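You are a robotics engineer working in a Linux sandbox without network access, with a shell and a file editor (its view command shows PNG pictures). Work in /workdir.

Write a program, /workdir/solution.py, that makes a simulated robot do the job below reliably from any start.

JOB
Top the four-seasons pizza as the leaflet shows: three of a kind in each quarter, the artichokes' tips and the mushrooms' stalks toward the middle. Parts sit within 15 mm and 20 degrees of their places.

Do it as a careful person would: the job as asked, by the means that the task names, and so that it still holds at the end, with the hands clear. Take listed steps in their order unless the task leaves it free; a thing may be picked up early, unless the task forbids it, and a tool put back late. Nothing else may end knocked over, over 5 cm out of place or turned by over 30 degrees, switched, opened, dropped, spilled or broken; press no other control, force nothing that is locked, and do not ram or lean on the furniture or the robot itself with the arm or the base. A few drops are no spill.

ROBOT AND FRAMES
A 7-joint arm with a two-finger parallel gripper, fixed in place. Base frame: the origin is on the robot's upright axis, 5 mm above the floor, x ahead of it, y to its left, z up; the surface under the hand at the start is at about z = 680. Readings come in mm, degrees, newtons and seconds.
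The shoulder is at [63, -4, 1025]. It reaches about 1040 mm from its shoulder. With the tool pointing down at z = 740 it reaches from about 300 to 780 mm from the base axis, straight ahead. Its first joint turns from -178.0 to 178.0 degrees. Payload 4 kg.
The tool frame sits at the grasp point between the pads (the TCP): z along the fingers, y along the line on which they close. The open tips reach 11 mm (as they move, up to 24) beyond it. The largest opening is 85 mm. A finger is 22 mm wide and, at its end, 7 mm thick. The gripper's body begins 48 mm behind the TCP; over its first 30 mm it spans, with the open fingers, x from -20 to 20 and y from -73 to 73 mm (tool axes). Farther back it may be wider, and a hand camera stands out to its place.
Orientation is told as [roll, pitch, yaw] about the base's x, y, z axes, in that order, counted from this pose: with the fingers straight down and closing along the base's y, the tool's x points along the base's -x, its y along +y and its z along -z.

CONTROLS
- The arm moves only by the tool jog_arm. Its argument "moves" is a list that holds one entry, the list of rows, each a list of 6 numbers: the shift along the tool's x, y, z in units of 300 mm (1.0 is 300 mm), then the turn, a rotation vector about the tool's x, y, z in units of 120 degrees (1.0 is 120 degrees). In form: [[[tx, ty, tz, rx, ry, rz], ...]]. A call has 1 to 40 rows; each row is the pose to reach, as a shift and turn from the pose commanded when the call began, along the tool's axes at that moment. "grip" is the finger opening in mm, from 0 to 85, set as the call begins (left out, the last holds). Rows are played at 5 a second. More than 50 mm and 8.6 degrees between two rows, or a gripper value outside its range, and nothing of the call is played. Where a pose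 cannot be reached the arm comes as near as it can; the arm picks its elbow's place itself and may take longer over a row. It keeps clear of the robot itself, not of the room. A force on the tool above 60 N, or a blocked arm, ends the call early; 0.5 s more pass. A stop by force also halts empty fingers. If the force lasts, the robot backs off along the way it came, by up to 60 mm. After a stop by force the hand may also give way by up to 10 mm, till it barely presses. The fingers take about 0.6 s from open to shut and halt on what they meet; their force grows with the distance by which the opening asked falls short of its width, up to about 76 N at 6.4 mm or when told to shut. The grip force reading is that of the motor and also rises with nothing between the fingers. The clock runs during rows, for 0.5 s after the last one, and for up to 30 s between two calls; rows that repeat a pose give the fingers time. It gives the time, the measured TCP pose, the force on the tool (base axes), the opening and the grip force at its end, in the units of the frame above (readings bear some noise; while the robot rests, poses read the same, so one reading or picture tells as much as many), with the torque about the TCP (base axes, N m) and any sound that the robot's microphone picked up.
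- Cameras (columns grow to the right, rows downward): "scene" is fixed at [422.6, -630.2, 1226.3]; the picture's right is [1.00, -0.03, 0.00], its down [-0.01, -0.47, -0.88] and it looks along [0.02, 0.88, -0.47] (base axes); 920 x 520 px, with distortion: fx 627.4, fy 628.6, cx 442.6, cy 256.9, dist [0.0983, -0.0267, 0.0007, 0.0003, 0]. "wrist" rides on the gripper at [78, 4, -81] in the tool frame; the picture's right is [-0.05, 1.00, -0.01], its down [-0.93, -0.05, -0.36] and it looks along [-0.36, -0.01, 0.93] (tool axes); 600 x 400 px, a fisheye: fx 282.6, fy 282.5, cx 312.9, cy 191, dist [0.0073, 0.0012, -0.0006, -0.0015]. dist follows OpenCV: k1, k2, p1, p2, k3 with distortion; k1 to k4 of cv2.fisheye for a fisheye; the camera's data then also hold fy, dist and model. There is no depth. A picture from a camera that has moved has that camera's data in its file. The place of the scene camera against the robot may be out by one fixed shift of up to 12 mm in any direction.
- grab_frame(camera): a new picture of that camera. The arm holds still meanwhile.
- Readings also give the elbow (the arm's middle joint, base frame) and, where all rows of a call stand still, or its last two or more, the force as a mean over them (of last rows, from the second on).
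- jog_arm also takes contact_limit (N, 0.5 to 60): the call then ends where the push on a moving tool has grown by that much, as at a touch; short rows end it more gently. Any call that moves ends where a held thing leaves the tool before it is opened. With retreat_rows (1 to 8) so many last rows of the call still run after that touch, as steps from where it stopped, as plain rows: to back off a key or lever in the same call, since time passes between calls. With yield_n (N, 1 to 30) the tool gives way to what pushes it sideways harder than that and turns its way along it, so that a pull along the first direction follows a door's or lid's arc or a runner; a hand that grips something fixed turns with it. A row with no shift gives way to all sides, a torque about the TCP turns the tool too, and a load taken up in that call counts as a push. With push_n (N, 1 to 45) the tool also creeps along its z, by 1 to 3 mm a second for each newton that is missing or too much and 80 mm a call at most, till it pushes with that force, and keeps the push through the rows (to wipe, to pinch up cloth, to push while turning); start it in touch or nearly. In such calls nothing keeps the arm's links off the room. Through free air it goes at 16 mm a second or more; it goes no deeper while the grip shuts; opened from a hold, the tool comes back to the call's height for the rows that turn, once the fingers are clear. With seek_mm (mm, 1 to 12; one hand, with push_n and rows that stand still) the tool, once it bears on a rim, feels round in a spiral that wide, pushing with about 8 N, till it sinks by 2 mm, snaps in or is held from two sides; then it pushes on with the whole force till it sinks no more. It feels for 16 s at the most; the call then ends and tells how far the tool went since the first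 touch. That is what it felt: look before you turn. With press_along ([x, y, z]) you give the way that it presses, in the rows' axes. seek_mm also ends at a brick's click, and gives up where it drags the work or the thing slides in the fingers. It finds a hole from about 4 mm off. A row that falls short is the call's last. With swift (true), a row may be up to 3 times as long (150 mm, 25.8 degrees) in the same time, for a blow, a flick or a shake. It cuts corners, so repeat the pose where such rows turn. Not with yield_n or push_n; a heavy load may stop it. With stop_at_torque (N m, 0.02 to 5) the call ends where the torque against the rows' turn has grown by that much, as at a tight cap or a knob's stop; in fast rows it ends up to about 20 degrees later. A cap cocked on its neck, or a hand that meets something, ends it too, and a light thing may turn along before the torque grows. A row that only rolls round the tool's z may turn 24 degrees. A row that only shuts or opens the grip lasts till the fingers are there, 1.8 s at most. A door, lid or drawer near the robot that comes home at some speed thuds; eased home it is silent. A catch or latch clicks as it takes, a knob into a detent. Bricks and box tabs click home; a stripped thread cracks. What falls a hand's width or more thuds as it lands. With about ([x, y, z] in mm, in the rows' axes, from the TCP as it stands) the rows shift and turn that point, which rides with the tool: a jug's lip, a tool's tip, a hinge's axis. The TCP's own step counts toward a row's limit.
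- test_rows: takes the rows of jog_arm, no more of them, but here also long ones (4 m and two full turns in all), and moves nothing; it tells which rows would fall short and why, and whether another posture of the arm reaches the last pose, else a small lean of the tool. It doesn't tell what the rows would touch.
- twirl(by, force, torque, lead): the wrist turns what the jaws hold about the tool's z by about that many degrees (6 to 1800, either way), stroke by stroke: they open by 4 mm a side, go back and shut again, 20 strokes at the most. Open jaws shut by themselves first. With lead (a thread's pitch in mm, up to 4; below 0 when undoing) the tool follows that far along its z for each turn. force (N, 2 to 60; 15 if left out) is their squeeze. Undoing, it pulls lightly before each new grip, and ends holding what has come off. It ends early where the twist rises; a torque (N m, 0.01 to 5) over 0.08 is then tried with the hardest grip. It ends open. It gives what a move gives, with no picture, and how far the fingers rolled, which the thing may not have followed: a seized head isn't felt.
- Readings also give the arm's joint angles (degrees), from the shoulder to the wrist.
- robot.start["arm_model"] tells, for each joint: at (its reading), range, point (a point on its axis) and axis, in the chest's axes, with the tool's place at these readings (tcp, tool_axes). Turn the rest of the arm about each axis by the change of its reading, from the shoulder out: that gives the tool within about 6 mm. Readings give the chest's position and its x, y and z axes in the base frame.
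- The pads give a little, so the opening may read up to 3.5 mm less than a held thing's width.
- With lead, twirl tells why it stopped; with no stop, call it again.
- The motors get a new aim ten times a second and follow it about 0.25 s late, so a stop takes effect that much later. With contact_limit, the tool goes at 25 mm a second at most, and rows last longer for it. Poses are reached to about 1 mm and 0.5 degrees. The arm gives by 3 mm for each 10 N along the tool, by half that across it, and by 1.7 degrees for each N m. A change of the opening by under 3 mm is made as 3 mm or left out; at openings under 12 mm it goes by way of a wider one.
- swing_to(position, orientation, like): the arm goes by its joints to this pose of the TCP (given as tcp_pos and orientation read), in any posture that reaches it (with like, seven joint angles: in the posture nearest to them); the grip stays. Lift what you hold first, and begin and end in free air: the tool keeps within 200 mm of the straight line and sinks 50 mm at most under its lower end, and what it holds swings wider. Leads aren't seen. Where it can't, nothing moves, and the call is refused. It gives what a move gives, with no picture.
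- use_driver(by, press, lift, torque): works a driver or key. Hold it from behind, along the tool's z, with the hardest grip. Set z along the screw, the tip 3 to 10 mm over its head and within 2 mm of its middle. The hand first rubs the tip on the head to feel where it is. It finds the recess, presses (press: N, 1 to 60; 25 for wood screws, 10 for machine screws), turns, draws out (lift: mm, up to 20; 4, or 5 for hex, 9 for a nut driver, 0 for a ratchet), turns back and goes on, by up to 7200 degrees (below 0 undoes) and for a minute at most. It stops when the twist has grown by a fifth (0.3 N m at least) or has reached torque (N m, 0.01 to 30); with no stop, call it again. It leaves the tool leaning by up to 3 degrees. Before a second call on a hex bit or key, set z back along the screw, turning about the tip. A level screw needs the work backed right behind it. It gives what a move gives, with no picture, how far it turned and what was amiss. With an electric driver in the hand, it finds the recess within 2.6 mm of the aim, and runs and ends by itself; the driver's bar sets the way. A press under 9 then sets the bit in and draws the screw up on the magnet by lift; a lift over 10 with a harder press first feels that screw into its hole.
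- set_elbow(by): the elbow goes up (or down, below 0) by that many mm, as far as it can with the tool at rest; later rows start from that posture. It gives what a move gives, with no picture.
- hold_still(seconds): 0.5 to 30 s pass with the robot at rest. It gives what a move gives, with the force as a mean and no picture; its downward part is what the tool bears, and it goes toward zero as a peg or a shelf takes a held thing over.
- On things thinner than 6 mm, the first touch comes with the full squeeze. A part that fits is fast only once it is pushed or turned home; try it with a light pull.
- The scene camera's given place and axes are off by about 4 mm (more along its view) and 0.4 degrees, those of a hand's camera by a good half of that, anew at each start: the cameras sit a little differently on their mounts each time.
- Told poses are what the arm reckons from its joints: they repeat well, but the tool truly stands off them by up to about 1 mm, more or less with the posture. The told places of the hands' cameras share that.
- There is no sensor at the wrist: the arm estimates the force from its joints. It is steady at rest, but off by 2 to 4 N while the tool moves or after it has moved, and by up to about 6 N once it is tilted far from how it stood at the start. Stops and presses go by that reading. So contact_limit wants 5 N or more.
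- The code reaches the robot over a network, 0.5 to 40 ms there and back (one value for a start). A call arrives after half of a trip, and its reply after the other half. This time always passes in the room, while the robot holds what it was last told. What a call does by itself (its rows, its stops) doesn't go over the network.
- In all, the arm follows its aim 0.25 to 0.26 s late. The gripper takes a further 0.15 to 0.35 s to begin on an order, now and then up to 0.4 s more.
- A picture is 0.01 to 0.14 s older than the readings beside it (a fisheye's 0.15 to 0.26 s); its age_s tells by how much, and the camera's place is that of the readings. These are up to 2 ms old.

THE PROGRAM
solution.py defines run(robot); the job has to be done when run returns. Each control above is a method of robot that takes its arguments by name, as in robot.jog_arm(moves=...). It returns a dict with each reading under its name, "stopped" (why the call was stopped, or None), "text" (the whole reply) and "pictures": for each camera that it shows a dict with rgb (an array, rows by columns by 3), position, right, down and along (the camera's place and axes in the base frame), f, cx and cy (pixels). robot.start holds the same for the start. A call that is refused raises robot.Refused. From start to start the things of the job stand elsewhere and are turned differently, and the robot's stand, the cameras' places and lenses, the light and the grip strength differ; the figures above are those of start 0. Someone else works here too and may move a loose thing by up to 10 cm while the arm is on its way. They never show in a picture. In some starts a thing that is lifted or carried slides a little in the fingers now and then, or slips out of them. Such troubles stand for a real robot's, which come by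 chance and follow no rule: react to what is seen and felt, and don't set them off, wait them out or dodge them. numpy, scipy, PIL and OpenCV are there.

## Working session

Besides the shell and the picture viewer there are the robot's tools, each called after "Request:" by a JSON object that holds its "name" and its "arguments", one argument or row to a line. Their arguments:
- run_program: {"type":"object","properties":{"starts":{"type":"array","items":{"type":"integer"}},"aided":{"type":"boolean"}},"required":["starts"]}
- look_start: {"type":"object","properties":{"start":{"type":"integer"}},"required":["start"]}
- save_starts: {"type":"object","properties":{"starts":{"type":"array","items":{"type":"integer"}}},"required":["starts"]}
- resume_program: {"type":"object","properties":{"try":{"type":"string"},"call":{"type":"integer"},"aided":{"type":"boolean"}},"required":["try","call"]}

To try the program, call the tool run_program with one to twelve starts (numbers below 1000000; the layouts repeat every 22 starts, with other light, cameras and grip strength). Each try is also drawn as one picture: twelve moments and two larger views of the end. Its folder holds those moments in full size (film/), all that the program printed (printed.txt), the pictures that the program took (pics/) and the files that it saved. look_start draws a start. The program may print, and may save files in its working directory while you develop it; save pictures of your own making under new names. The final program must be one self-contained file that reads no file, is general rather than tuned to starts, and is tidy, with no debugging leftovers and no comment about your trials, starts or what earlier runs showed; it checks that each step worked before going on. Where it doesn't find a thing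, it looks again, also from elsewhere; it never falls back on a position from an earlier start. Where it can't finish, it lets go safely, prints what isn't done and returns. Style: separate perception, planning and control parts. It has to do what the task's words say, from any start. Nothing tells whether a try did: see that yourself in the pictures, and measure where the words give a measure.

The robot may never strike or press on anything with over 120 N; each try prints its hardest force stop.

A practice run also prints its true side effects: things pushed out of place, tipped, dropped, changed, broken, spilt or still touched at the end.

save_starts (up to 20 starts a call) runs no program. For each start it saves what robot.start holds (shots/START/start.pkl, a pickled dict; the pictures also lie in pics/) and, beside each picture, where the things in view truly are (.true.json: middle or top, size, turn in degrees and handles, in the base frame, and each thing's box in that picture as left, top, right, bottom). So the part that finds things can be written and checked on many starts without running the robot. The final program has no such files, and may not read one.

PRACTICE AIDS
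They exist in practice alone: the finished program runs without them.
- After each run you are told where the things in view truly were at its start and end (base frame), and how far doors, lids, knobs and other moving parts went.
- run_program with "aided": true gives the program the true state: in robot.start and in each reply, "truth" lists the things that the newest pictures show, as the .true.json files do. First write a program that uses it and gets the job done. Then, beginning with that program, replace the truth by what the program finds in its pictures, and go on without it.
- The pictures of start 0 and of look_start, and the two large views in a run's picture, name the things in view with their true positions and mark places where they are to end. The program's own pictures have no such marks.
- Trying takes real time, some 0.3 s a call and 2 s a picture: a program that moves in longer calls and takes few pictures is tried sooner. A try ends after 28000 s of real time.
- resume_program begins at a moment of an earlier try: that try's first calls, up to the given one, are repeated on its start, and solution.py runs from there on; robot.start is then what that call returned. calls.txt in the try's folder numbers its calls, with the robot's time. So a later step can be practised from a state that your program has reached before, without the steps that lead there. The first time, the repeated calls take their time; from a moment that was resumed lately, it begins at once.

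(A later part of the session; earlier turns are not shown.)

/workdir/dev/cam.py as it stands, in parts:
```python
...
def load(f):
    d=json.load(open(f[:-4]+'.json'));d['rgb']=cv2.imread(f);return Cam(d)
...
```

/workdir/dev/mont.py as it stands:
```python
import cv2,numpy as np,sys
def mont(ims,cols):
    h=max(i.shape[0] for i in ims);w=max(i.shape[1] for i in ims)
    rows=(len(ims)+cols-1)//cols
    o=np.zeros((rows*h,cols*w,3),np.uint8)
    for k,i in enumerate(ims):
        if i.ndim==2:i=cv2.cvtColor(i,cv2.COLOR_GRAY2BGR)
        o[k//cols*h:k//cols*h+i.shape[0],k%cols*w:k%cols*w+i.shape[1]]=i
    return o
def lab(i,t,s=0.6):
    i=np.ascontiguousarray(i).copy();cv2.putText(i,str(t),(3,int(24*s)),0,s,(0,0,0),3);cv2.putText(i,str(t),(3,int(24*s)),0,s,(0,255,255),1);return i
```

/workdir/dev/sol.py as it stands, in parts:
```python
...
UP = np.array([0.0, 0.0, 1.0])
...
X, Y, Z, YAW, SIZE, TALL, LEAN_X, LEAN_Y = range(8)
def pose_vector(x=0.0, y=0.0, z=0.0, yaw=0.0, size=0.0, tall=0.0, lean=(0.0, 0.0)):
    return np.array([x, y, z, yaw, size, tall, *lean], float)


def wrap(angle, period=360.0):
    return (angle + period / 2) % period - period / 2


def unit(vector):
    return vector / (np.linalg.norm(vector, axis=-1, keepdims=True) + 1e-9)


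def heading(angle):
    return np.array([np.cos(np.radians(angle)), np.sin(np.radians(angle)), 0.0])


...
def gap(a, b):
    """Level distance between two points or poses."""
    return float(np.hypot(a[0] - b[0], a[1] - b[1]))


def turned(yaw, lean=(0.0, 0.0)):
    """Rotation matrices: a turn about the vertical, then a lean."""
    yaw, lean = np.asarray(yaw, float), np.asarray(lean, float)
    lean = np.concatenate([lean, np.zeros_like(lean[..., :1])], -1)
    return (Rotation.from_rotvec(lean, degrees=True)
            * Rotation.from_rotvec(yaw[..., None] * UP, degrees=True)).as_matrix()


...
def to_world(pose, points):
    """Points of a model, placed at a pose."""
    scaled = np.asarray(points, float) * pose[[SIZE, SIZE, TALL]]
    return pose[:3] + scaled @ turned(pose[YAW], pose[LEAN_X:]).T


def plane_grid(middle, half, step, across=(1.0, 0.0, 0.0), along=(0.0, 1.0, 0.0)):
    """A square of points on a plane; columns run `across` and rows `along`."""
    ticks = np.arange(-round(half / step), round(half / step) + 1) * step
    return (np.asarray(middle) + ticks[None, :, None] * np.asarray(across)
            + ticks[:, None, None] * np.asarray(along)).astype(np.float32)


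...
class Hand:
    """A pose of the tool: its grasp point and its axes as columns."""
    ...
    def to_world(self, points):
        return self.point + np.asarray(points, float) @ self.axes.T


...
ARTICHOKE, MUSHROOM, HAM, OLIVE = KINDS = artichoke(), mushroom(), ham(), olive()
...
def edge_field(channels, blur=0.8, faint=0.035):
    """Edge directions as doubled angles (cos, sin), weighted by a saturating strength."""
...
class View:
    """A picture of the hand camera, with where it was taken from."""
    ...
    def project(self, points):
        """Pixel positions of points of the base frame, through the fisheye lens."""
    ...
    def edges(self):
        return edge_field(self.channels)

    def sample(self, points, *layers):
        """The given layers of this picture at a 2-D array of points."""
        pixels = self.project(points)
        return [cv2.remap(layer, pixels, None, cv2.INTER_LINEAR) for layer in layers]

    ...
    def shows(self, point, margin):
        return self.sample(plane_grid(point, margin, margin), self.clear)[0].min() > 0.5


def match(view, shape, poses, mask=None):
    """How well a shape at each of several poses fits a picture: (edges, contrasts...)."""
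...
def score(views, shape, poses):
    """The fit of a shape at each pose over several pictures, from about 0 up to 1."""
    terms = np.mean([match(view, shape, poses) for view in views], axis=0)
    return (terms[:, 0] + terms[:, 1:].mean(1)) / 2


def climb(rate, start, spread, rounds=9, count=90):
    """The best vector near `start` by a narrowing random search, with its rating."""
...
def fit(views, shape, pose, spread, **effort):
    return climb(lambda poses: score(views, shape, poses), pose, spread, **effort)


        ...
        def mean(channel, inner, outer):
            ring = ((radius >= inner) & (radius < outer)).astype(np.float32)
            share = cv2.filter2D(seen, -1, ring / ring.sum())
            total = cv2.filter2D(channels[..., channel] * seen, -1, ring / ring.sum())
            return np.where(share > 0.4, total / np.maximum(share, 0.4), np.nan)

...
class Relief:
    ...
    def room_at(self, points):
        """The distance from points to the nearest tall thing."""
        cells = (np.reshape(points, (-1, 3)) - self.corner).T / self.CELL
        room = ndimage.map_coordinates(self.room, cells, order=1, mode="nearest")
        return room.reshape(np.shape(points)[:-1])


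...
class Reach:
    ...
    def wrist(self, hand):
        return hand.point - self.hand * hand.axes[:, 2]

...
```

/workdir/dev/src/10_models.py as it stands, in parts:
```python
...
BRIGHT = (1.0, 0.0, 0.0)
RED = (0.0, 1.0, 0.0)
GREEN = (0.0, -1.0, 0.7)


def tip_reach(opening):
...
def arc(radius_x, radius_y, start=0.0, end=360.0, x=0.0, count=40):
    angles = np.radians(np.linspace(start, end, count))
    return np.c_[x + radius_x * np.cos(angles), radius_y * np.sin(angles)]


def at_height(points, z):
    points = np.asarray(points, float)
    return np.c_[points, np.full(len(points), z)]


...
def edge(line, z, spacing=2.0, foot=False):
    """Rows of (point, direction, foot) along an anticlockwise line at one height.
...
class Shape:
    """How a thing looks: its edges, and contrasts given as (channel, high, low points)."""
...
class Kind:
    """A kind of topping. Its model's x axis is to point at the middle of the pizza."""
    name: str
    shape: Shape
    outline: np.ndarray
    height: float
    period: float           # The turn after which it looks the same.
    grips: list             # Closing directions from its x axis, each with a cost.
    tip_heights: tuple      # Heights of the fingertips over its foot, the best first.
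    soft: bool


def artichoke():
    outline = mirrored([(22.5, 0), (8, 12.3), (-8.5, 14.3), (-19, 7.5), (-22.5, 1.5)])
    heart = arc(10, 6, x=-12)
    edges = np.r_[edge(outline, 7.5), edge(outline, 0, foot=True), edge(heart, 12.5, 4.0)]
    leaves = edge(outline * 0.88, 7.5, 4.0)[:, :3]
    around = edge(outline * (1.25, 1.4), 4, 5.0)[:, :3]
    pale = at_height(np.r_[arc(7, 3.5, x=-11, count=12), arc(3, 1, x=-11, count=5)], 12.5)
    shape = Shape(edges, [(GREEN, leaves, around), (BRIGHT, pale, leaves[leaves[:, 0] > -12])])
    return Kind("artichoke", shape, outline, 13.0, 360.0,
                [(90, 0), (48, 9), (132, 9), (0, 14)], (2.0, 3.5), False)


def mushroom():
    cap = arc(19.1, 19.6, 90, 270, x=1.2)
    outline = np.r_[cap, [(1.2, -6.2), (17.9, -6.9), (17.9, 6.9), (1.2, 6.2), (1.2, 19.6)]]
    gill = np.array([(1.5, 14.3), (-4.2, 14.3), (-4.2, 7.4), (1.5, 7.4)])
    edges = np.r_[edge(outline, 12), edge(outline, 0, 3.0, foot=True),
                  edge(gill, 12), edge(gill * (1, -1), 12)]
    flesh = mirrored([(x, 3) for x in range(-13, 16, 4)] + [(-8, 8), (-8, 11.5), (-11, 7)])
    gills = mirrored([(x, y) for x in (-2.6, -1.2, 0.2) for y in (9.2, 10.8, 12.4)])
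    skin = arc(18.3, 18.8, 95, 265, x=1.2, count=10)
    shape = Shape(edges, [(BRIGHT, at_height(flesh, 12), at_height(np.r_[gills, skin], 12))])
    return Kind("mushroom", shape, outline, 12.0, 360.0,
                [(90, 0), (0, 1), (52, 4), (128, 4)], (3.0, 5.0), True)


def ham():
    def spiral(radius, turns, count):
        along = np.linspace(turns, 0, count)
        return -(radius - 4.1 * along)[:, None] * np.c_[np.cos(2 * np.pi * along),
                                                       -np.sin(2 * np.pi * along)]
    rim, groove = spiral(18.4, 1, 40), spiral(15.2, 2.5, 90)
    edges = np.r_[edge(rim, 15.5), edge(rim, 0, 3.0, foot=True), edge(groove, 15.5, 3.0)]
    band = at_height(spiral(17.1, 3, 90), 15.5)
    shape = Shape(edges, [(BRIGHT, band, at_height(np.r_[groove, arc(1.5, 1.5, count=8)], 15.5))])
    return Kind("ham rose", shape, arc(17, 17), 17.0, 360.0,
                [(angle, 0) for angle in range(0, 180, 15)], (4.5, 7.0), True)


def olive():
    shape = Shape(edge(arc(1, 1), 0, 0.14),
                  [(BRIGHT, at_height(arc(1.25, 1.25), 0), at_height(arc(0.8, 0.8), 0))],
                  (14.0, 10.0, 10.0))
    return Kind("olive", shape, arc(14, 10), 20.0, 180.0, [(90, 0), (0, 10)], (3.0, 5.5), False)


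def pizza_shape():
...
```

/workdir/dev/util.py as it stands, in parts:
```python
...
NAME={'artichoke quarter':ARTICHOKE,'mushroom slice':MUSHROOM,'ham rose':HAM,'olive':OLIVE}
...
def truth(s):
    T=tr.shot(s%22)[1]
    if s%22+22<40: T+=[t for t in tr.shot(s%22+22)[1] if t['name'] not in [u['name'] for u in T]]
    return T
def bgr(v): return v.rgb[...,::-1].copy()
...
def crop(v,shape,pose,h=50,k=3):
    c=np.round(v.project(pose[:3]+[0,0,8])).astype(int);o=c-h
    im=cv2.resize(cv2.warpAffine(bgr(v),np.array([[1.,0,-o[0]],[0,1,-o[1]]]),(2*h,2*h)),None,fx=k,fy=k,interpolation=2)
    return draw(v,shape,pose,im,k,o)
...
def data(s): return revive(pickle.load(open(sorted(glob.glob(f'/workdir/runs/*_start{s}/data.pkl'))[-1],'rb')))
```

```bash
cd /workdir && cat > dev/src/40_parts.py <<'E'
@dataclass(eq=False)
class Part:
    """A topping as it was last seen, and how well its model fitted."""
    kind: Kind
    pose: np.ndarray
    score: float


class Mosaic:
    """Pictures merged into one that is seen from straight above."""

    def __init__(self, views, middle, half, step):
        self.grid, self.step = plane_grid(middle, half, step), step
        total, weights = 0.0, 0.0
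        for view in views:
            channels, seen = view.sample(self.grid, view.channels, view.clear)
            steepness = cv2.resize(view.steepness(self.grid[::8, ::8]), seen.shape)
            weight = ((seen > 0.99) * (steepness > 0.5) * steepness ** 60).astype(np.float32)
            total, weights = total + channels * weight[..., None], weights + weight
        self.seen = weights > 0
        nearest = ndimage.distance_transform_edt(~self.seen, return_distances=False,
                                                 return_indices=True)
        self.channels = (total / (weights[..., None] + 1e-30))[tuple(nearest)]
        self.edges = cv2.split(edge_field(self.channels) * self.seen[..., None])

    def _summed(self, image, offsets, weights):
        """At each cell, the weighted sum of an image at level offsets from it."""
        cells = np.round(offsets[:, :2] / self.step).astype(int)
        half = np.abs(cells).max()
        kernel = np.zeros((2 * half + 1,) * 2, np.float32)
        np.add.at(kernel, (cells[:, 1] + half, cells[:, 0] + half), weights)
        return cv2.filter2D(image, -1, kernel)

    def scores(self, shape, yaw, size):
        """What score() gives for a shape of this turn and size, at every cell."""
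        frame = (turned(yaw) * size * (shape.radii or 1)).T
        tops = shape.edges[shape.edges[:, 6] == 0]
        points, (u, v, _) = tops[:, :3] @ frame, unit(tops[:, 3:6] @ frame).T
        total = (self._summed(self.edges[0], points, (v * v - u * u) / len(tops))
                 - self._summed(self.edges[1], points, 2 * u * v / len(tops)))
        for channel, high, low in shape.contrasts:
            values, points = self.channels @ np.float32(channel), np.r_[high, low] @ frame
            wanted, share = np.r_[np.ones(len(high)), -np.ones(len(low))], 1 / len(points)
            spread = np.sqrt(self._summed(values ** 2, points, share)
                             - self._summed(values, points, share) ** 2 + 0.04 ** 2)
            agreement = self._summed(values, points, (wanted - wanted.mean()) * share) / spread
            total += agreement / len(shape.contrasts)
        return total / 2 * self.seen

    def guesses(self, kind, like, count, allowed=True):
        """The likeliest poses of a kind; size, height and level are those of pose `like`."""
        best, turn = np.zeros((2, *self.seen.shape), np.float32)
        for yaw in np.arange(0, kind.period, 15):
            scores = self.scores(kind.shape, yaw, like[SIZE]) * allowed
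            turn[scores > best] = yaw
            best = np.maximum(best, scores)
        peaks = (best == ndimage.maximum_filter(best, round(30 / self.step))) & (best > 0.12)
        order = np.argsort(-best[peaks])[:count]
        return [pose_vector(x, y, like[Z], yaw, like[SIZE], like[TALL])
                for (x, y, _), yaw in zip(self.grid[peaks][order], turn[peaks][order])]


E
cat > dev/t_find.py <<'E'
from util import *
for s in map(int,sys.argv[1:]):
    d=data(s);pz=d['pz'];t=time.time();V=sum(d['pass'],[])
    r=pickle.load(open(f'/workdir/dev/cache/relief{s}.pkl','rb'))
    m=Mosaic(V,pz[:3]+[0,0,3],720,1.4);t1=time.time()-t
    like=pz.copy();like[Z]-=10
    allowed=r.room_at(m.grid)>12
    T=[x for x in truth(s) if x['name'] in NAME]
    out=[];R={}
    for k in KINDS:
        G=m.guesses(k,like,7,allowed);L=[]
        for g in G:
            vs=sorted([v for v in V if v.shows(g[:3],25)],key=lambda v:-v.steepness(g[:3]))[:4]
            if len(vs)<2: continue
            p,sc=fit(vs,k.shape,g,pose_vector(1.5,1.5,5,8),rounds=6,count=60)
            tt=[x for x in T if gap(x['centre'],p)<12]
            tag='-' if not tt else ('T' if NAME[tt[0]['name']] is k else tt[0]['name'][0])
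            L.append(f"{sc:.2f}{tag}"+(f"({gap(tt[0]['centre'],p):.0f},{p[Z]-tt[0]['foot_top_z'][0]:.0f},{wrap(p[YAW]-tt[0]['yaw'],k.period):.0f})" if tag=='T' else ''))
        out.append(f"  {k.name[:4]} {sum(NAME[x['name']] is k for x in T)} "+' '.join(L))
    print(s,round(t1),round(time.time()-t),'\n'+'\n'.join(out),flush=True)
E
cd dev; (python t_find.py 1 2 4 5 7 8 > /tmp/a & python t_find.py 9 11 13 16 19 20 > /tmp/b; wait); cat /tmp/a /tmp/b
```

```text
1 3 21 
  arti 3 0.78T(1,3,-0) 0.75T(2,7,2) 0.73T(1,4,0) 0.27- 0.46m 0.21- 0.45m
  mush 3 0.72T(1,1,1) 0.69T(1,3,1) 0.61T(1,-1,0) 0.18- 0.31- 0.45a 0.44-
  ham  3 0.40T(0,3,-3) 0.33T(1,4,-4) 0.33o 0.34o 0.36T(0,4,-5) 0.28o
  oliv 3 0.91T(2,-1,0) 0.90T(1,-1,3) 0.89T(1,-0,-3) 0.45- 0.54- 0.27-
2 3 21 
  arti 3 0.78T(2,8,0) 0.76T(3,6,1) 0.71T(2,8,-1) 0.18- 0.18- 0.42- 0.42-
  mush 3 0.70T(2,-0,1) 0.68T(2,2,1) 0.67T(2,4,0) 0.49- 0.48- 0.48- 0.48a
  ham  3 0.45- 0.39- 0.16- 0.38T(1,3,153) 0.34T(3,-2,170) 0.37T(2,4,-4) 0.30o
  oliv 3 0.87T(2,2,-0) 0.88T(3,-0,1) 0.88T(2,-4,0) 0.63- 0.29- 0.61- 0.18-
4 3 22 
  arti 3 0.74T(4,5,0) 0.77T(2,9,1) 0.71T(6,12,0) 0.22- 0.45- 0.29- 0.22-
  mush 3 0.71T(3,4,0) 0.71T(4,6,0) 0.61T(3,-1,-0) 0.11- 0.47a 0.47a 0.21-
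  ham  3 0.43T(3,3,-17) 0.35- 0.39T(3,5,-5) 0.40T(3,4,-0) 0.32o 0.29o
  oliv 3 0.94T(2,-3,1) 0.90T(2,0,-1) 0.89T(2,3,-1) 0.31- 0.25-
5 3 22 
  arti 3 0.79T(2,4,-1) 0.75T(3,0,1) 0.70T(1,0,-1) 0.36- 0.12- 0.25- 0.27-
  mush 3 0.72T(2,2,0) 0.65T(1,4,0) 0.65T(2,2,-1) 0.17- 0.23- 0.16- 0.17-
  ham  3 0.47- 0.34- 0.35T(2,4,-12) 0.35T(1,3,-29) 0.32o 0.37T(2,3,-17)
  oliv 3 0.93T(1,1,-0) 0.94T(2,-2,-1) 0.92T(2,-2,2) 0.66- 0.57- 0.31-
7 3 22 
  arti 3 0.79T(2,9,-0) 0.75T(3,4,-1) 0.73T(4,6,-2) 0.27- 0.23- 0.21- 0.24-
  mush 3 0.69T(1,0,-0) 0.62T(1,-2,0) 0.64T(2,1,0) 0.20- 0.20- 0.21- 0.25-
  ham  3 0.64T(1,2,-18) 0.43- 0.52- 0.55T(1,0,-19) 0.50T(2,3,-17) 0.36o
  oliv 3 0.94T(2,-0,-2) 0.93T(2,3,-1) 0.84T(3,0,1) 0.67- 0.71- 0.51-
8 3 21 
  arti 3 0.68T(1,8,1) 0.65T(2,-1,1) 0.56T(1,-3,-0) 0.27- 0.39- 0.20-
  mush 3 0.68T(0,4,-0) 0.67T(1,4,-0) 0.55T(1,-3,0) 0.43a 0.44h 0.42- 0.23-
  ham  3 0.34o 0.34T(2,3,-161) 0.34- 0.33T(2,3,165) 0.30o 0.31T(2,2,-130)
  oliv 3 0.89T(1,-2,-0) 0.86T(1,-2,-1) 0.88T(1,-0,4) 0.21- 0.55m 0.33-
9 3 21 
  arti 3 0.69T(2,6,1) 0.57T(3,12,1) 0.21- 0.60T(1,11,-5) 0.28- 0.17- 0.14-
  mush 3 0.69T(3,5,-0) 0.65T(3,7,1) 0.73T(2,4,-0) 0.18- 0.40- 0.16- 0.15-
  ham  3 0.54T(3,5,-11) 0.55T(2,6,-18) 0.56T(3,7,-13) 0.40- 0.40- 0.33o 0.30o
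  oliv 3 0.93T(2,1,-2) 0.93T(3,3,-3) 0.92T(3,3,-2) 0.72- 0.29- 0.24- 0.63-
11 3 20 
  arti 3 0.76T(2,4,1) 0.72T(1,9,-1) 0.74T(2,6,2) 0.49m 0.48- 0.40m 0.22-
  mush 3 0.67T(3,4,-1) 0.71T(3,5,-0) 0.66T(3,5,0) 0.19- 0.22- 0.50a 0.17-
  ham  3 0.51- 0.54T(2,2,-12) 0.48T(2,3,-10) 0.42T(2,2,-6) 0.33- 0.34o 0.32o
  oliv 3 0.95T(3,-1,-3) 0.91T(2,3,1) 0.90T(2,2,-0) 0.71- 0.24- 0.24- 0.57-
13 3 22 
  arti 3 0.70T(2,-1,0) 0.64T(1,7,0) 0.62T(2,7,1) 0.24- 0.47- 0.42-
  mush 3 0.72T(1,1,0) 0.69T(1,1,1) 0.59T(0,-3,-0) 0.22- 0.22- 0.17- 0.14-
  ham  3 0.46- 0.40T(3,-4,139) 0.38- 0.44T(1,4,-3) 0.38T(2,1,-164) 0.32o
  oliv 3 0.94T(0,-2,-0) 0.90T(0,-1,-2) 0.89T(1,3,-4) 0.64- 0.27- 0.37- 0.17-
16 3 22 
  arti 3 0.75T(1,5,0) 0.77T(3,6,-0) 0.71T(0,13,2) 0.46m 0.21- 0.26- 0.46-
  mush 3 0.70T(1,1,0) 0.62T(1,5,0) 0.63T(0,3,2) 0.40a 0.26- 0.46- 0.44-
  ham  3 0.51- 0.55T(1,4,-21) 0.54T(1,3,-24) 0.40- 0.44T(0,8,2) 0.31o
  oliv 3 0.93T(0,2,-3) 0.91T(1,1,-1) 0.89T(2,3,-1) 0.38- 0.67- 0.62-
19 3 22 
  arti 3 0.75T(1,10,0) 0.73T(3,3,-1) 0.67T(3,4,1) 0.21- 0.39- 0.24- 0.39-
  mush 3 0.63T(1,3,0) 0.64T(2,4,-1) 0.61T(1,0,-0) 0.24- 0.20- 0.43- 0.18-
  ham  3 0.46- 0.47T(2,3,-16) 0.43- 0.48T(2,4,-2) 0.44T(1,4,-42) 0.38- 0.31o
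  oliv 3 0.92T(1,0,-4) 0.90T(2,-1,1) 0.90T(2,3,0) 0.53- 0.67- 0.62- 0.63-
20 3 22 
  arti 3 0.76T(2,7,-1) 0.72T(3,3,-1) 0.69T(3,2,-2) 0.24- 0.17- 0.43m 0.46m
  mush 3 0.64T(2,0,-0) 0.66T(2,1,-0) 0.58T(3,-4,-0) 0.26- 0.15- 0.44- 0.22-
  ham  3 0.43- 0.39- 0.39- 0.38T(1,-1,-161) 0.35o 0.29o 0.29o
  oliv 3 0.92T(1,-0,-3) 0.88T(2,0,0) 0.81T(2,-3,-5) 0.72- 0.71- 0.69- 0.35-
```

```bash
cd /workdir && cat >> dev/util.py <<'E'
def picview(f,opening=85):
    d=json.load(open(f[:-4]+'.json'));d['rgb']=cv2.imread(f)[...,::-1]
    v=View(d,Hand(np.zeros(3),np.eye(3)),opening);v.clear=np.ones(v.rgb.shape[:2],np.float32);return v
def ortho(v,p,half,res,yaw=0):
    g=plane_grid(p[:3],half,res,heading(yaw),-heading(yaw+90));return cv2.remap(bgr(v),v.project(g),None,cv2.INTER_CUBIC)
E
cat > dev/t_ham.py <<'E'
from util import *
o=[]
for s in (1,2,4,5,7,8,9,11,13,16,19,20):
    d=data(s);V=sum(d['pass'],[])
    for x in [x for x in truth(s) if x['name']=='ham rose'][:2]:
        p=np.r_[x['centre'][:2],x['foot_top_z'][1]]
        v=max([v for v in V if v.shows(p,25)],key=lambda v:v.steepness(p))
        o.append(lab(ortho(v,p,32,.32,x['yaw']),s))
for r in('004_start0','005_start0','005_start1','006_start0'):
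    s=int(r[-1])
    for x in [x for x in truth(s) if x['name']=='ham rose']:
        p=np.r_[x['centre'][:2],x['foot_top_z'][1]-1]
        for f in sorted(glob.glob(f'/workdir/runs/{r}/pics/*wrist.png')):
            v=picview(f);u=v.project(p)
            if np.linalg.norm(v.position-p)<230 and 30<u[0]<570 and 30<u[1]<370: o.append(lab(ortho(v,p,32,.32,x['yaw']),r[:3]+r[-1]+' '+f[-13:-10]+' %d'%np.linalg.norm(v.position-p)))
cv2.imwrite('/workdir/view/a.jpg',mont(o[:40],8),[1,92])
E
cd dev; python t_ham.py
```

```text
(no output)
```

View /workdir/view/a.jpg

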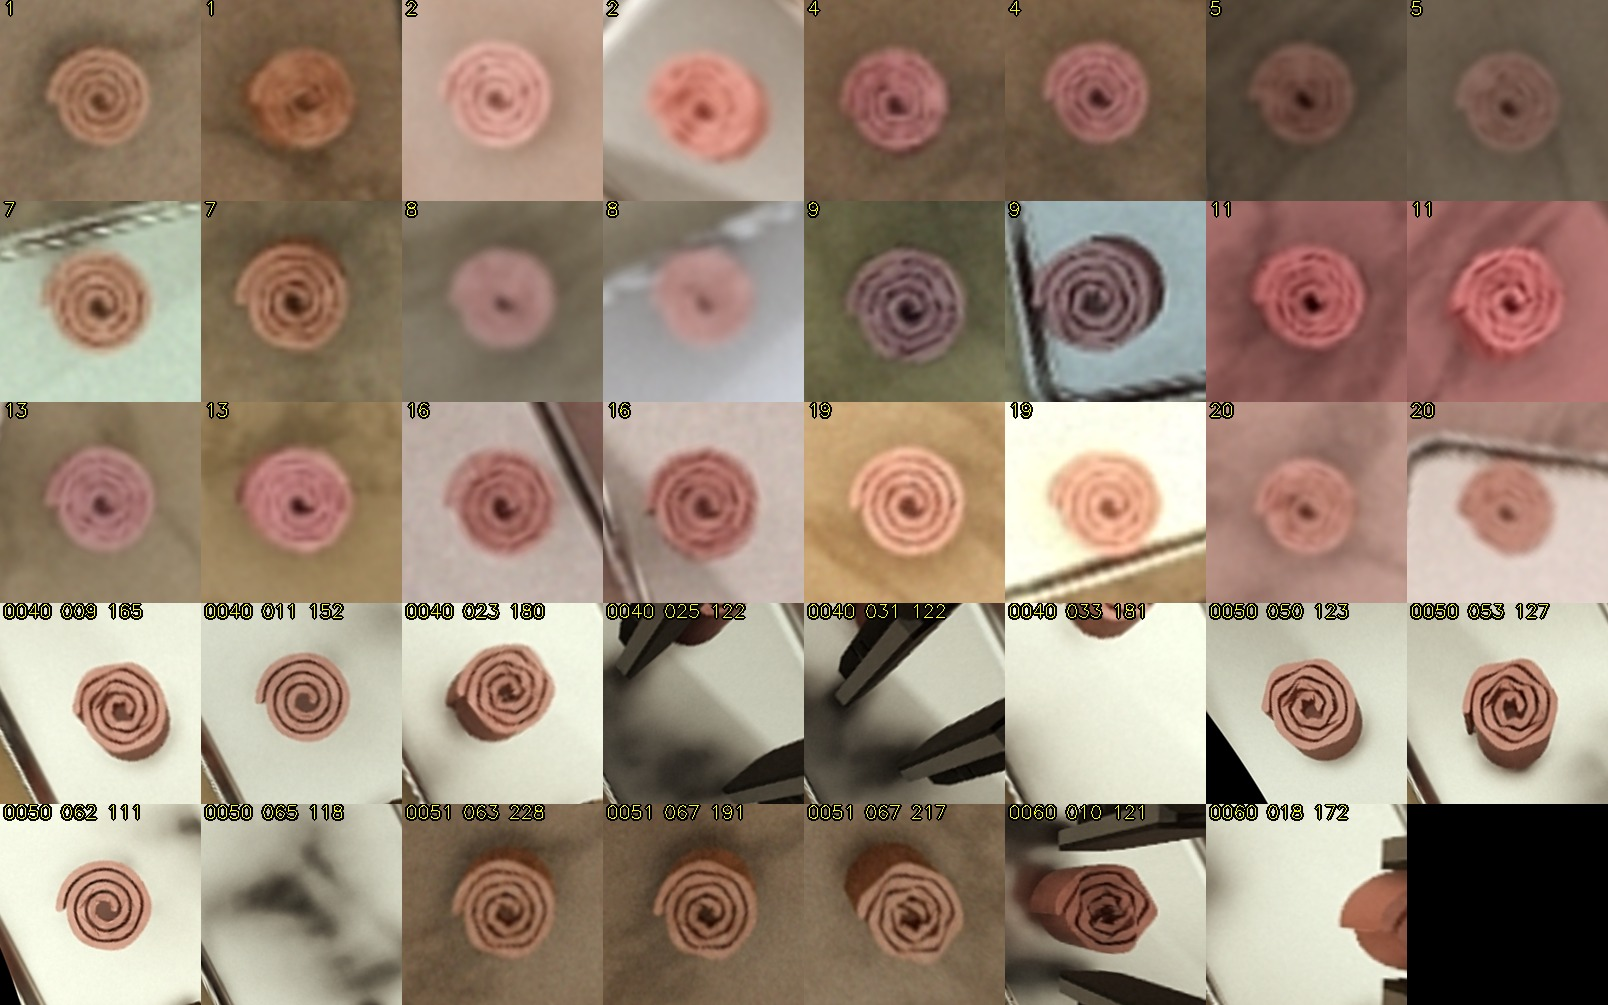

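```bash
cd /workdir && cat > dev/t_ham2.py <<'E'
from util import *
from scipy.optimize import minimize
L=[]
for r,ns in(('004_start0',(9,11)),('005_start0',(50,53,62)),('005_start1',(63,67)),('006_start0',(10,))):
    s=int(r[-1])
    for n in ns:
      v=picview(f'/workdir/runs/{r}/pics/{n:03d}_wrist.png')
      for x in [x for x in truth(s) if x['name']=='ham rose']:
        p=np.r_[x['centre'][:2],x['foot_top_z'][0]];u=v.project(p)
        if np.linalg.norm(v.position-p)<245 and 30<u[0]<570 and 30<u[1]<370:
            D=[t for t in truth(s) if t['name']=='pizza base'][0]['size']
            L.append((v,pose_vector(*p,x['yaw'],D[0]/290,x['size'][2]/17)));print(r,n,x['size'],D,v.steepness(p))
t=np.linspace(0.02,2.9,260)
def spiral(q,off,t=t):
    r0,pitch,z1,A,k,ph,w=q
    return np.c_[-(r0+off-pitch*t)*np.cos(2*np.pi*t),(r0+off-pitch*t)*np.sin(2*np.pi*t),15+z1*t+A*np.sin(2*np.pi*k*t+ph)]
def sc(q,v,p):
    a,b,c=[v.sample(to_world(p,spiral(q,o))[None],v.channels)[0][0,:,0] for o in(0,-q[6],q[6])]
    return np.mean(np.tanh(3*(a-b)))+np.mean(np.tanh(3*(a-c))[t>1])
def align(q,rng=3):
    for i,(v,p) in enumerate(L):
        b=climb(lambda P:np.array([sc(q,v,x) for x in P]),p,pose_vector(rng,rng),rounds=5,count=60)[0];L[i]=(v,b)
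q=np.array([17.1,4.1,0,0,5,0,2.])
for i,(v,p) in enumerate(L): L[i]=(v,fit([v],HAM.shape,p,pose_vector(3,3),count=300)[0])
align(q,.5)
R=sorted([(sum(sc([17.1,4.1,0,1.3,k,ph,2],v,p) for v,p in L),k,ph) for k in np.arange(2,9,.05) for ph in np.arange(0,6.28,.4)])[::-1]
print(np.array(R[:6]),sum(sc(q,v,p) for v,p in L))
q[3:6]=1.3,*R[0][1:]
for it in range(3):
    q,s_=climb(lambda Q:np.array([sum(sc(x,v,p) for v,p in L) for x in Q]),q,np.array([.2,.1,.5,.3,.04,.3,.1]));align(q,.4);print(q,s_)
o=[]
for v,p in L:
    c=p[:3]+[0,0,14];im=ortho(v,c,25,.125,p[YAW]);o.append(im.copy())
    P=to_world(p,spiral(q,0));P=v.position+(P-v.position)*((c[2]-v.position[2])/(P[:,2]-v.position[2]))[:,None]
    for x in (P-c)@turned(p[YAW]): cv2.circle(im,(int(200+x[0]*8),int(200-x[1]*8)),1,(255,0,0),-1)
    o[-1]=im
cv2.imwrite('/workdir/view/a.jpg',mont(o[:8],4),[1,92])
E
cd dev; python t_ham2.py
```

```text
004_start0 9 [30.0, 30.0, 15.0] [251.0, 251.0, 17.0] 0.9377978807129526
004_start0 11 [30.0, 30.0, 15.0] [251.0, 251.0, 17.0] 0.999959372558303
005_start0 50 [30.0, 30.0, 15.0] [251.0, 251.0, 17.0] 0.9097996355188964
005_start0 53 [30.0, 30.0, 15.0] [251.0, 251.0, 17.0] 0.8846174779337449
005_start0 62 [30.0, 30.0, 15.0] [251.0, 251.0, 17.0] 0.998946856472409
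005_start1 63 [32.0, 32.0, 16.0] [266.0, 266.0, 18.0] 0.9427632296735572
005_start1 67 [32.0, 32.0, 16.0] [266.0, 266.0, 18.0] 0.9409942324856487
005_start1 67 [32.0, 32.0, 16.0] [266.0, 266.0, 18.0] 0.8436902499024551
006_start0 10 [30.0, 30.0, 15.0] [251.0, 251.0, 17.0] 0.808902297754405
[[14.51  5.25  4.8 ]
 [14.51  5.2   5.2 ]
 [14.5   5.2   5.6 ]
 [14.47  5.25  5.2 ]
 [14.45  5.15  6.  ]
 [14.41  5.3   4.4 ]] 14.360455
[17.44  4.09 -0.    0.68  5.22  5.08  2.03] 16.082433700561523
[17.44  4.09 -0.    0.68  5.22  5.08  2.03] 16.11186408996582
[17.44  4.09 -0.    0.68  5.22  5.08  2.03] 16.112524032592773
```

View /workdir/view/a.jpg

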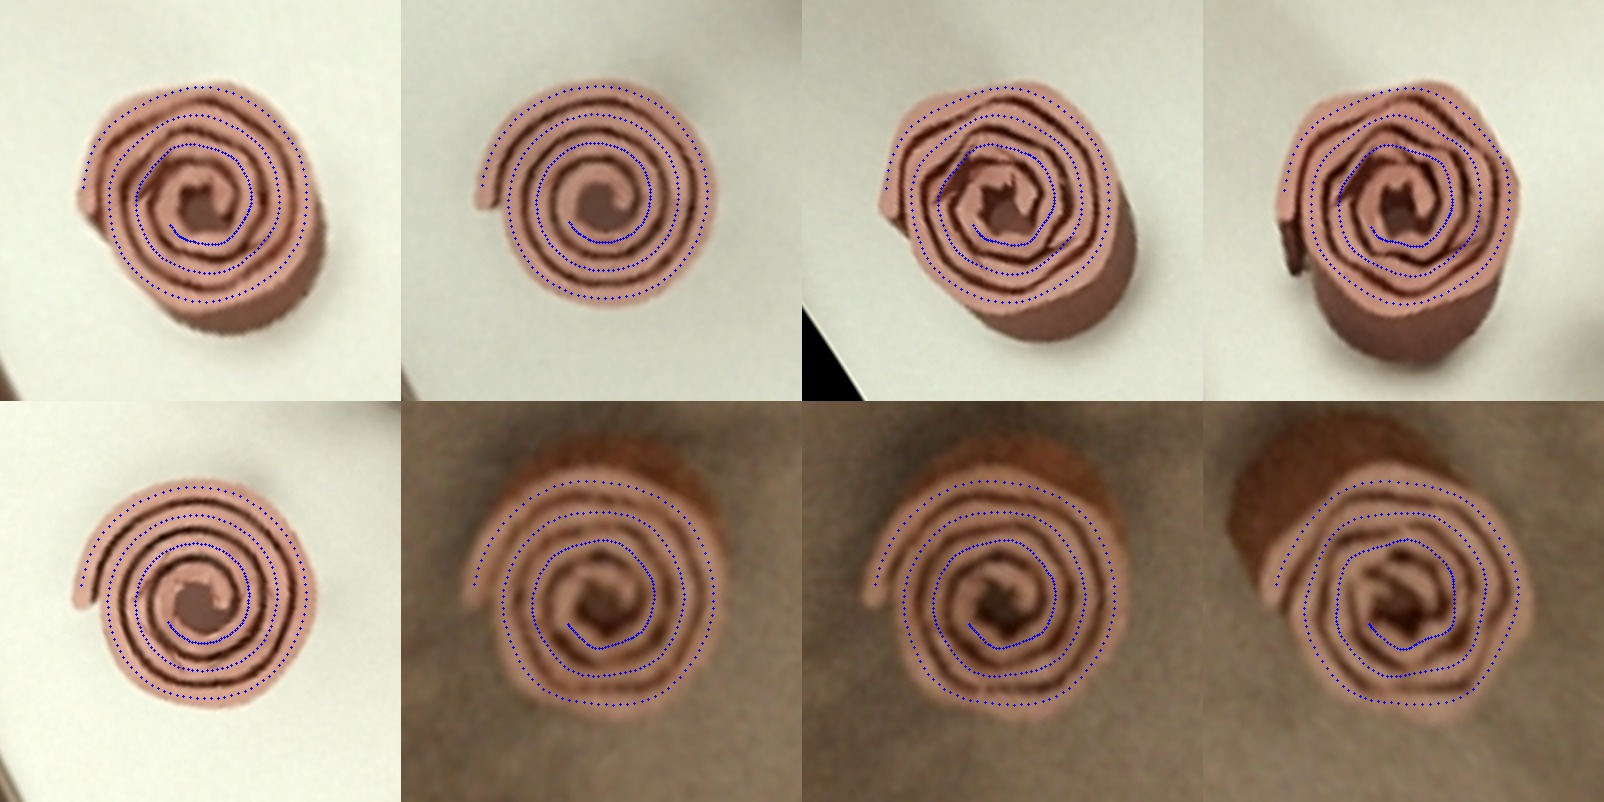

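```bash
cd /workdir/dev && python - <<'E'
src=open('t_ham2.py').read().split("R=sorted")[0].replace('q=np.array([17.1','q=np.array([17.45').replace(';print(r,n',';(r,n')
exec(src)
t=np.linspace(0,3.4,680);zs=np.arange(-5,5,.1);M=np.zeros((len(zs),len(t)))
for v,p in L:
    if v.steepness(p[:3])>.98: continue
    for i,z in enumerate(zs):
        a,b,c=[v.sample(to_world(p,spiral(q,o,t)+[0,0,z])[None],v.channels)[0][0,:,0] for o in(0,-2,2)]
        M[i]+=np.tanh(2*(a-b))+np.tanh(2*(a-c))*(t>1)
M=cv2.GaussianBlur(M,(0,0),1.5);im=cv2.cvtColor(cv2.normalize(M,None,0,255,32).astype(np.uint8),8)
im[M.argmax(0),np.arange(len(t))]=(0,0,255);im[50]=(255,0,0);im[:,::200]=(0,255,0)
cv2.imwrite('../view/a.png',cv2.resize(im[::-1],None,fx=2,fy=2,interpolation=0))
E
```

```text
(no output)
```

View /workdir/view/a.png

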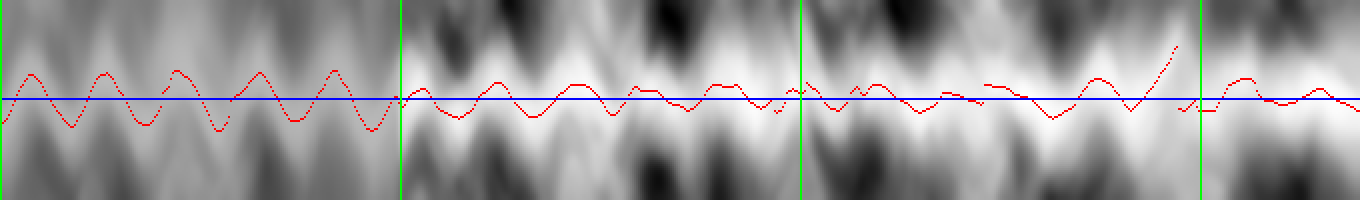

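```bash
cd /workdir && python - <<'E'
p='dev/src/10_models.py';s=open(p).read()
a=s.index('def ham():');b=s.index('def olive():')
s=s[:a]+'''def ham():
    def spiral(radius, turns):
        """A line along the rolled slice, and the heights of its wavy top."""
        along = np.linspace(turns, 0, round(32 * turns))
        circle = np.c_[-np.cos(2 * np.pi * along), np.sin(2 * np.pi * along)]
        return (radius - 4.1 * along)[:, None] * circle, 15.3 + 1.2 * np.sin(33 * along - 1)

    rim, groove, band = spiral(18.8, 1), spiral(15.4, 2.5), spiral(17.45, 3.5)
    tail = [(-18.8, -0.5), (-15.2, -0.5)]
    outside = np.r_[edge(*rim), edge(rim[0], 0, 3.0, foot=True)]
    edges = np.r_[outside, edge(*groove, 4.0), edge(tail, 14.3, 1.0)]
    hole = at_height(arc(1.2, 1.2, count=12) + (0.3, -1), 15.3)
    close = Shape(edges, [(BRIGHT, at_height(*band), np.r_[at_height(*groove), hole])])
    body = at_height(np.r_[arc(12, 12, count=16), arc(7, 7, count=12)], 15.3)
    far = Shape(outside, [(PINK, body, at_height(arc(23, 23), 8)), (BRIGHT, body, hole)])
    return Kind("ham rose", close, far, arc(16.8, 16.8, x=-0.6) + (0, 1.0), 17.0, 360.0,
                [(angle, 0) for angle in range(0, 180, 15)], (4.5, 7.0), True)


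'''+s[b:]
s=s.replace('GREEN = (0.0, -1.0, 0.7)\n','GREEN = (0.0, -1.0, 0.7)\nPINK = (0.0, 1.0, -0.7)\n')
s=s.replace('    shape: Shape\n    outline','    shape: Shape\n    far_shape: Shape\n    outline')
s=s.replace('Kind("artichoke", shape,','Kind("artichoke", shape, shape,').replace('Kind("mushroom", shape,','Kind("mushroom", shape, shape,')
s=s.replace('''Kind("olive", shape, arc(14, 10), 20.0, 180.0, [(90, 0), (0, 10)], (3.0, 5.5), False)''','''Kind("olive", shape, shape, arc(14, 10), 20.0, 180.0,
                [(90, 0), (0, 10)], (3.0, 5.5), False)''')
open(p,'w').write(s)
E
sed -i 's/self.scores(kind.shape,/self.scores(kind.far_shape,/' dev/src/40_parts.py; sed -i 's/k.shape/k.far_shape/; s/for k in KINDS/for k in [HAM]/' dev/t_find.py
cd dev; (python t_find.py 1 2 4 5 7 8 > /tmp/a & python t_find.py 9 11 13 16 19 20 > /tmp/b; wait); cat /tmp/a /tmp/b | grep ham
```

```text
  ham  3 0.75T(1,5,-1) 0.73T(1,1,2) 0.71T(1,5,-15) 0.16- 0.44o 0.43o
  ham  3 0.78T(3,2,-4) 0.76T(2,4,4) 0.72T(2,3,-2) 0.22- 0.58- 0.49o 0.49o
  ham  3 0.83T(3,5,-5) 0.82T(4,5,-11) 0.81T(3,5,4) 0.55- 0.20- 0.52o 0.47o
  ham  3 0.79T(2,5,-2) 0.75T(1,2,-0) 0.74T(1,2,-8) 0.62- 0.31- 0.46o 0.49o
  ham  3 0.79T(0,-3,-69) 0.81T(1,-6,3) 0.79T(2,3,-3) 0.66- 0.54- 0.50o 0.45o
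  ham  3 0.81T(1,5,-3) 0.74T(1,2,-6) 0.74T(0,2,-0) 0.51o 0.54- 0.49o 0.16-
  ham  3 0.83T(4,5,-12) 0.81T(2,6,1) 0.75T(4,7,-45) 0.27- 0.55- 0.19- 0.50o
  ham  3 0.76T(2,4,0) 0.73T(1,4,-9) 0.69T(1,-5,8) 0.57- 0.22- 0.22- 0.48o
  ham  3 0.81T(1,1,-7) 0.80T(0,4,3) 0.79T(0,-2,5) 0.55o 0.48- 0.52o
  ham  3 0.83T(1,-2,4) 0.81T(1,-2,4) 0.77T(0,8,-12) 0.60- 0.23- 0.20- 0.42o
  ham  3 0.80T(2,4,-0) 0.79T(2,4,-5) 0.76T(1,-1,5) 0.45- 0.51o 0.46o 0.47o
  ham  3 0.75T(3,-3,6) 0.65T(2,-2,-8) 0.61T(3,0,3) 0.58- 0.19- 0.24- 0.40o
```

```bash
cd /workdir && cat > dev/t_close.py <<'E'
from util import *
o=[]
for k in KINDS:
 n=0
 for r in('004_start0','005_start0','005_start1','006_start0'):
    s=int(r[-1]);D=[t for t in truth(s) if t['name']=='pizza base'][0]['size']
    for x in [x for x in truth(s) if NAME.get(x['name']) is k]:
        p=pose_vector(*x['centre'][:2],x['foot_top_z'][0],x['yaw'],D[0]/290,{0:.88,1:.94}[s])
        for f in sorted(glob.glob(f'/workdir/runs/{r}/pics/*wrist.png')):
            v=picview(f);u=v.project(p[:3]);d=np.linalg.norm(v.position-p[:3])
            if d<200 and 30<u[0]<570 and 30<u[1]<370:
                q,sc=fit([v],k.shape,p,pose_vector(3,3,0,5),count=200)
                if sc>.45 and n<6: n+=1;o.append(lab(crop(v,k.shape,q,65,2),'%d %.0f '%(d,wrap(q[YAW]-p[YAW]))+str(match(v,k.shape,q[None])[0]),.5))
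 o+=[o[0]*0]*(6-n)
cv2.imwrite('/workdir/view/a.jpg',mont(o,6),[1,92])
E
cd dev; python t_close.py
```

```text
(no output)
```

View /workdir/view/a.jpg

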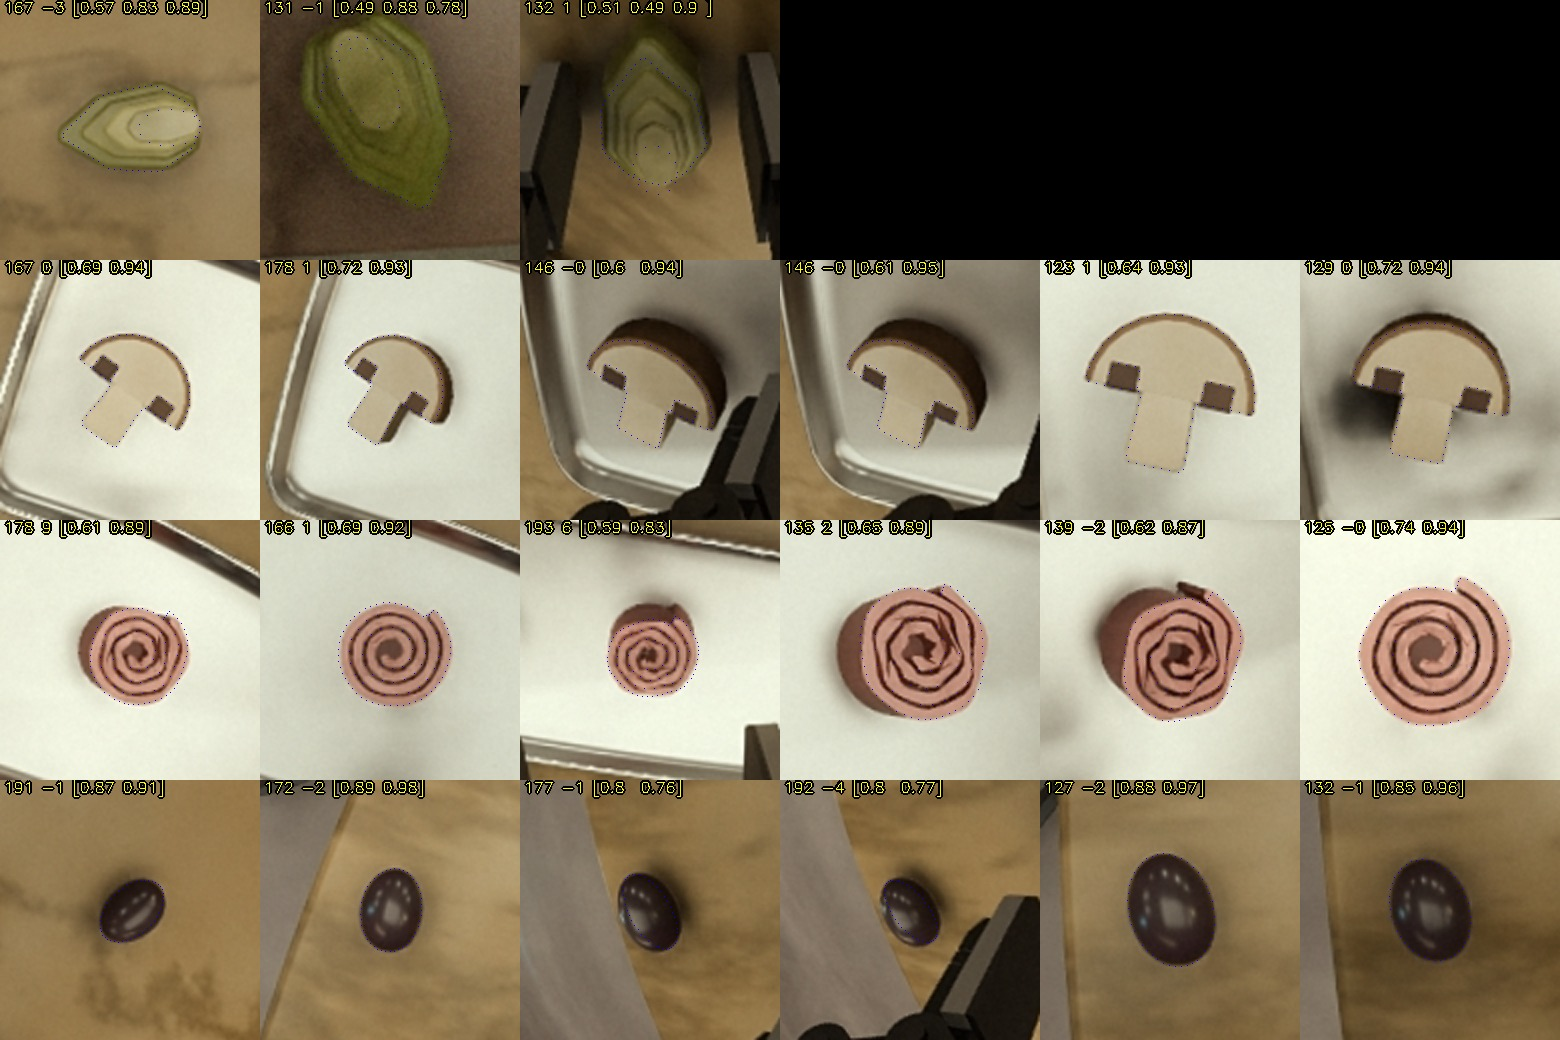

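```bash
cd /workdir && cat > dev/t_leaf0.py <<'E'
from util import *
o=[]
for s in (1,2,5,7,8,9):
    d=data(s);pz=d['pz'];V=sum(d['pass'],[]);r=pickle.load(open(f'/workdir/dev/cache/relief{s}.pkl','rb'))
    P=r.points[::20];rng=np.random.default_rng(0);best=0
    for _ in range(600):
        a,b,c=P[rng.integers(len(P),size=3)];n=unit(np.cross(b-a,c-a));n*=np.sign(n[2])
        I=np.abs((P-a)@n)<3
        if .3<n[2]<.8 and I.sum()>np.sum(best):best=I
    Q=P[best];c=Q.mean(0);n=np.linalg.svd(Q-c,full_matrices=False)[2][2];n*=np.sign(n[2])
    right=unit(np.cross(UP,n));up=np.cross(n,right)
    print(s,best.mean(),np.degrees(np.arccos(n[2])))
    v=min([v for v in V if v.shows(c-up*60,60)],key=lambda v:np.linalg.norm(v.position-c)/(unit(v.position-c)@n).clip(.01))
    g=plane_grid(c,240,.8,right,-up)[70:-70];o.append(lab(cv2.remap(bgr(v),v.project(g),None,2),s))
o.append(cv2.resize(cv2.imread('panel0.png'),(460,460)));o.append(cv2.resize(cv2.imread('panel1.png'),(460,460)))
cv2.imwrite('/workdir/view/a.jpg',mont(o,3),[1,92])
E
cd dev; python t_leaf0.py
```

```text
1 0.4066032887975334 58.846441412568886
2 0.32200752172221503 60.87829016280602
5 0.2578150528264895 62.11228935094349
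7 0.4538801115241636 58.86844478296715
8 0.30915163660654643 57.29116667296333
9 0.3552556979249348 58.3597857186712
```

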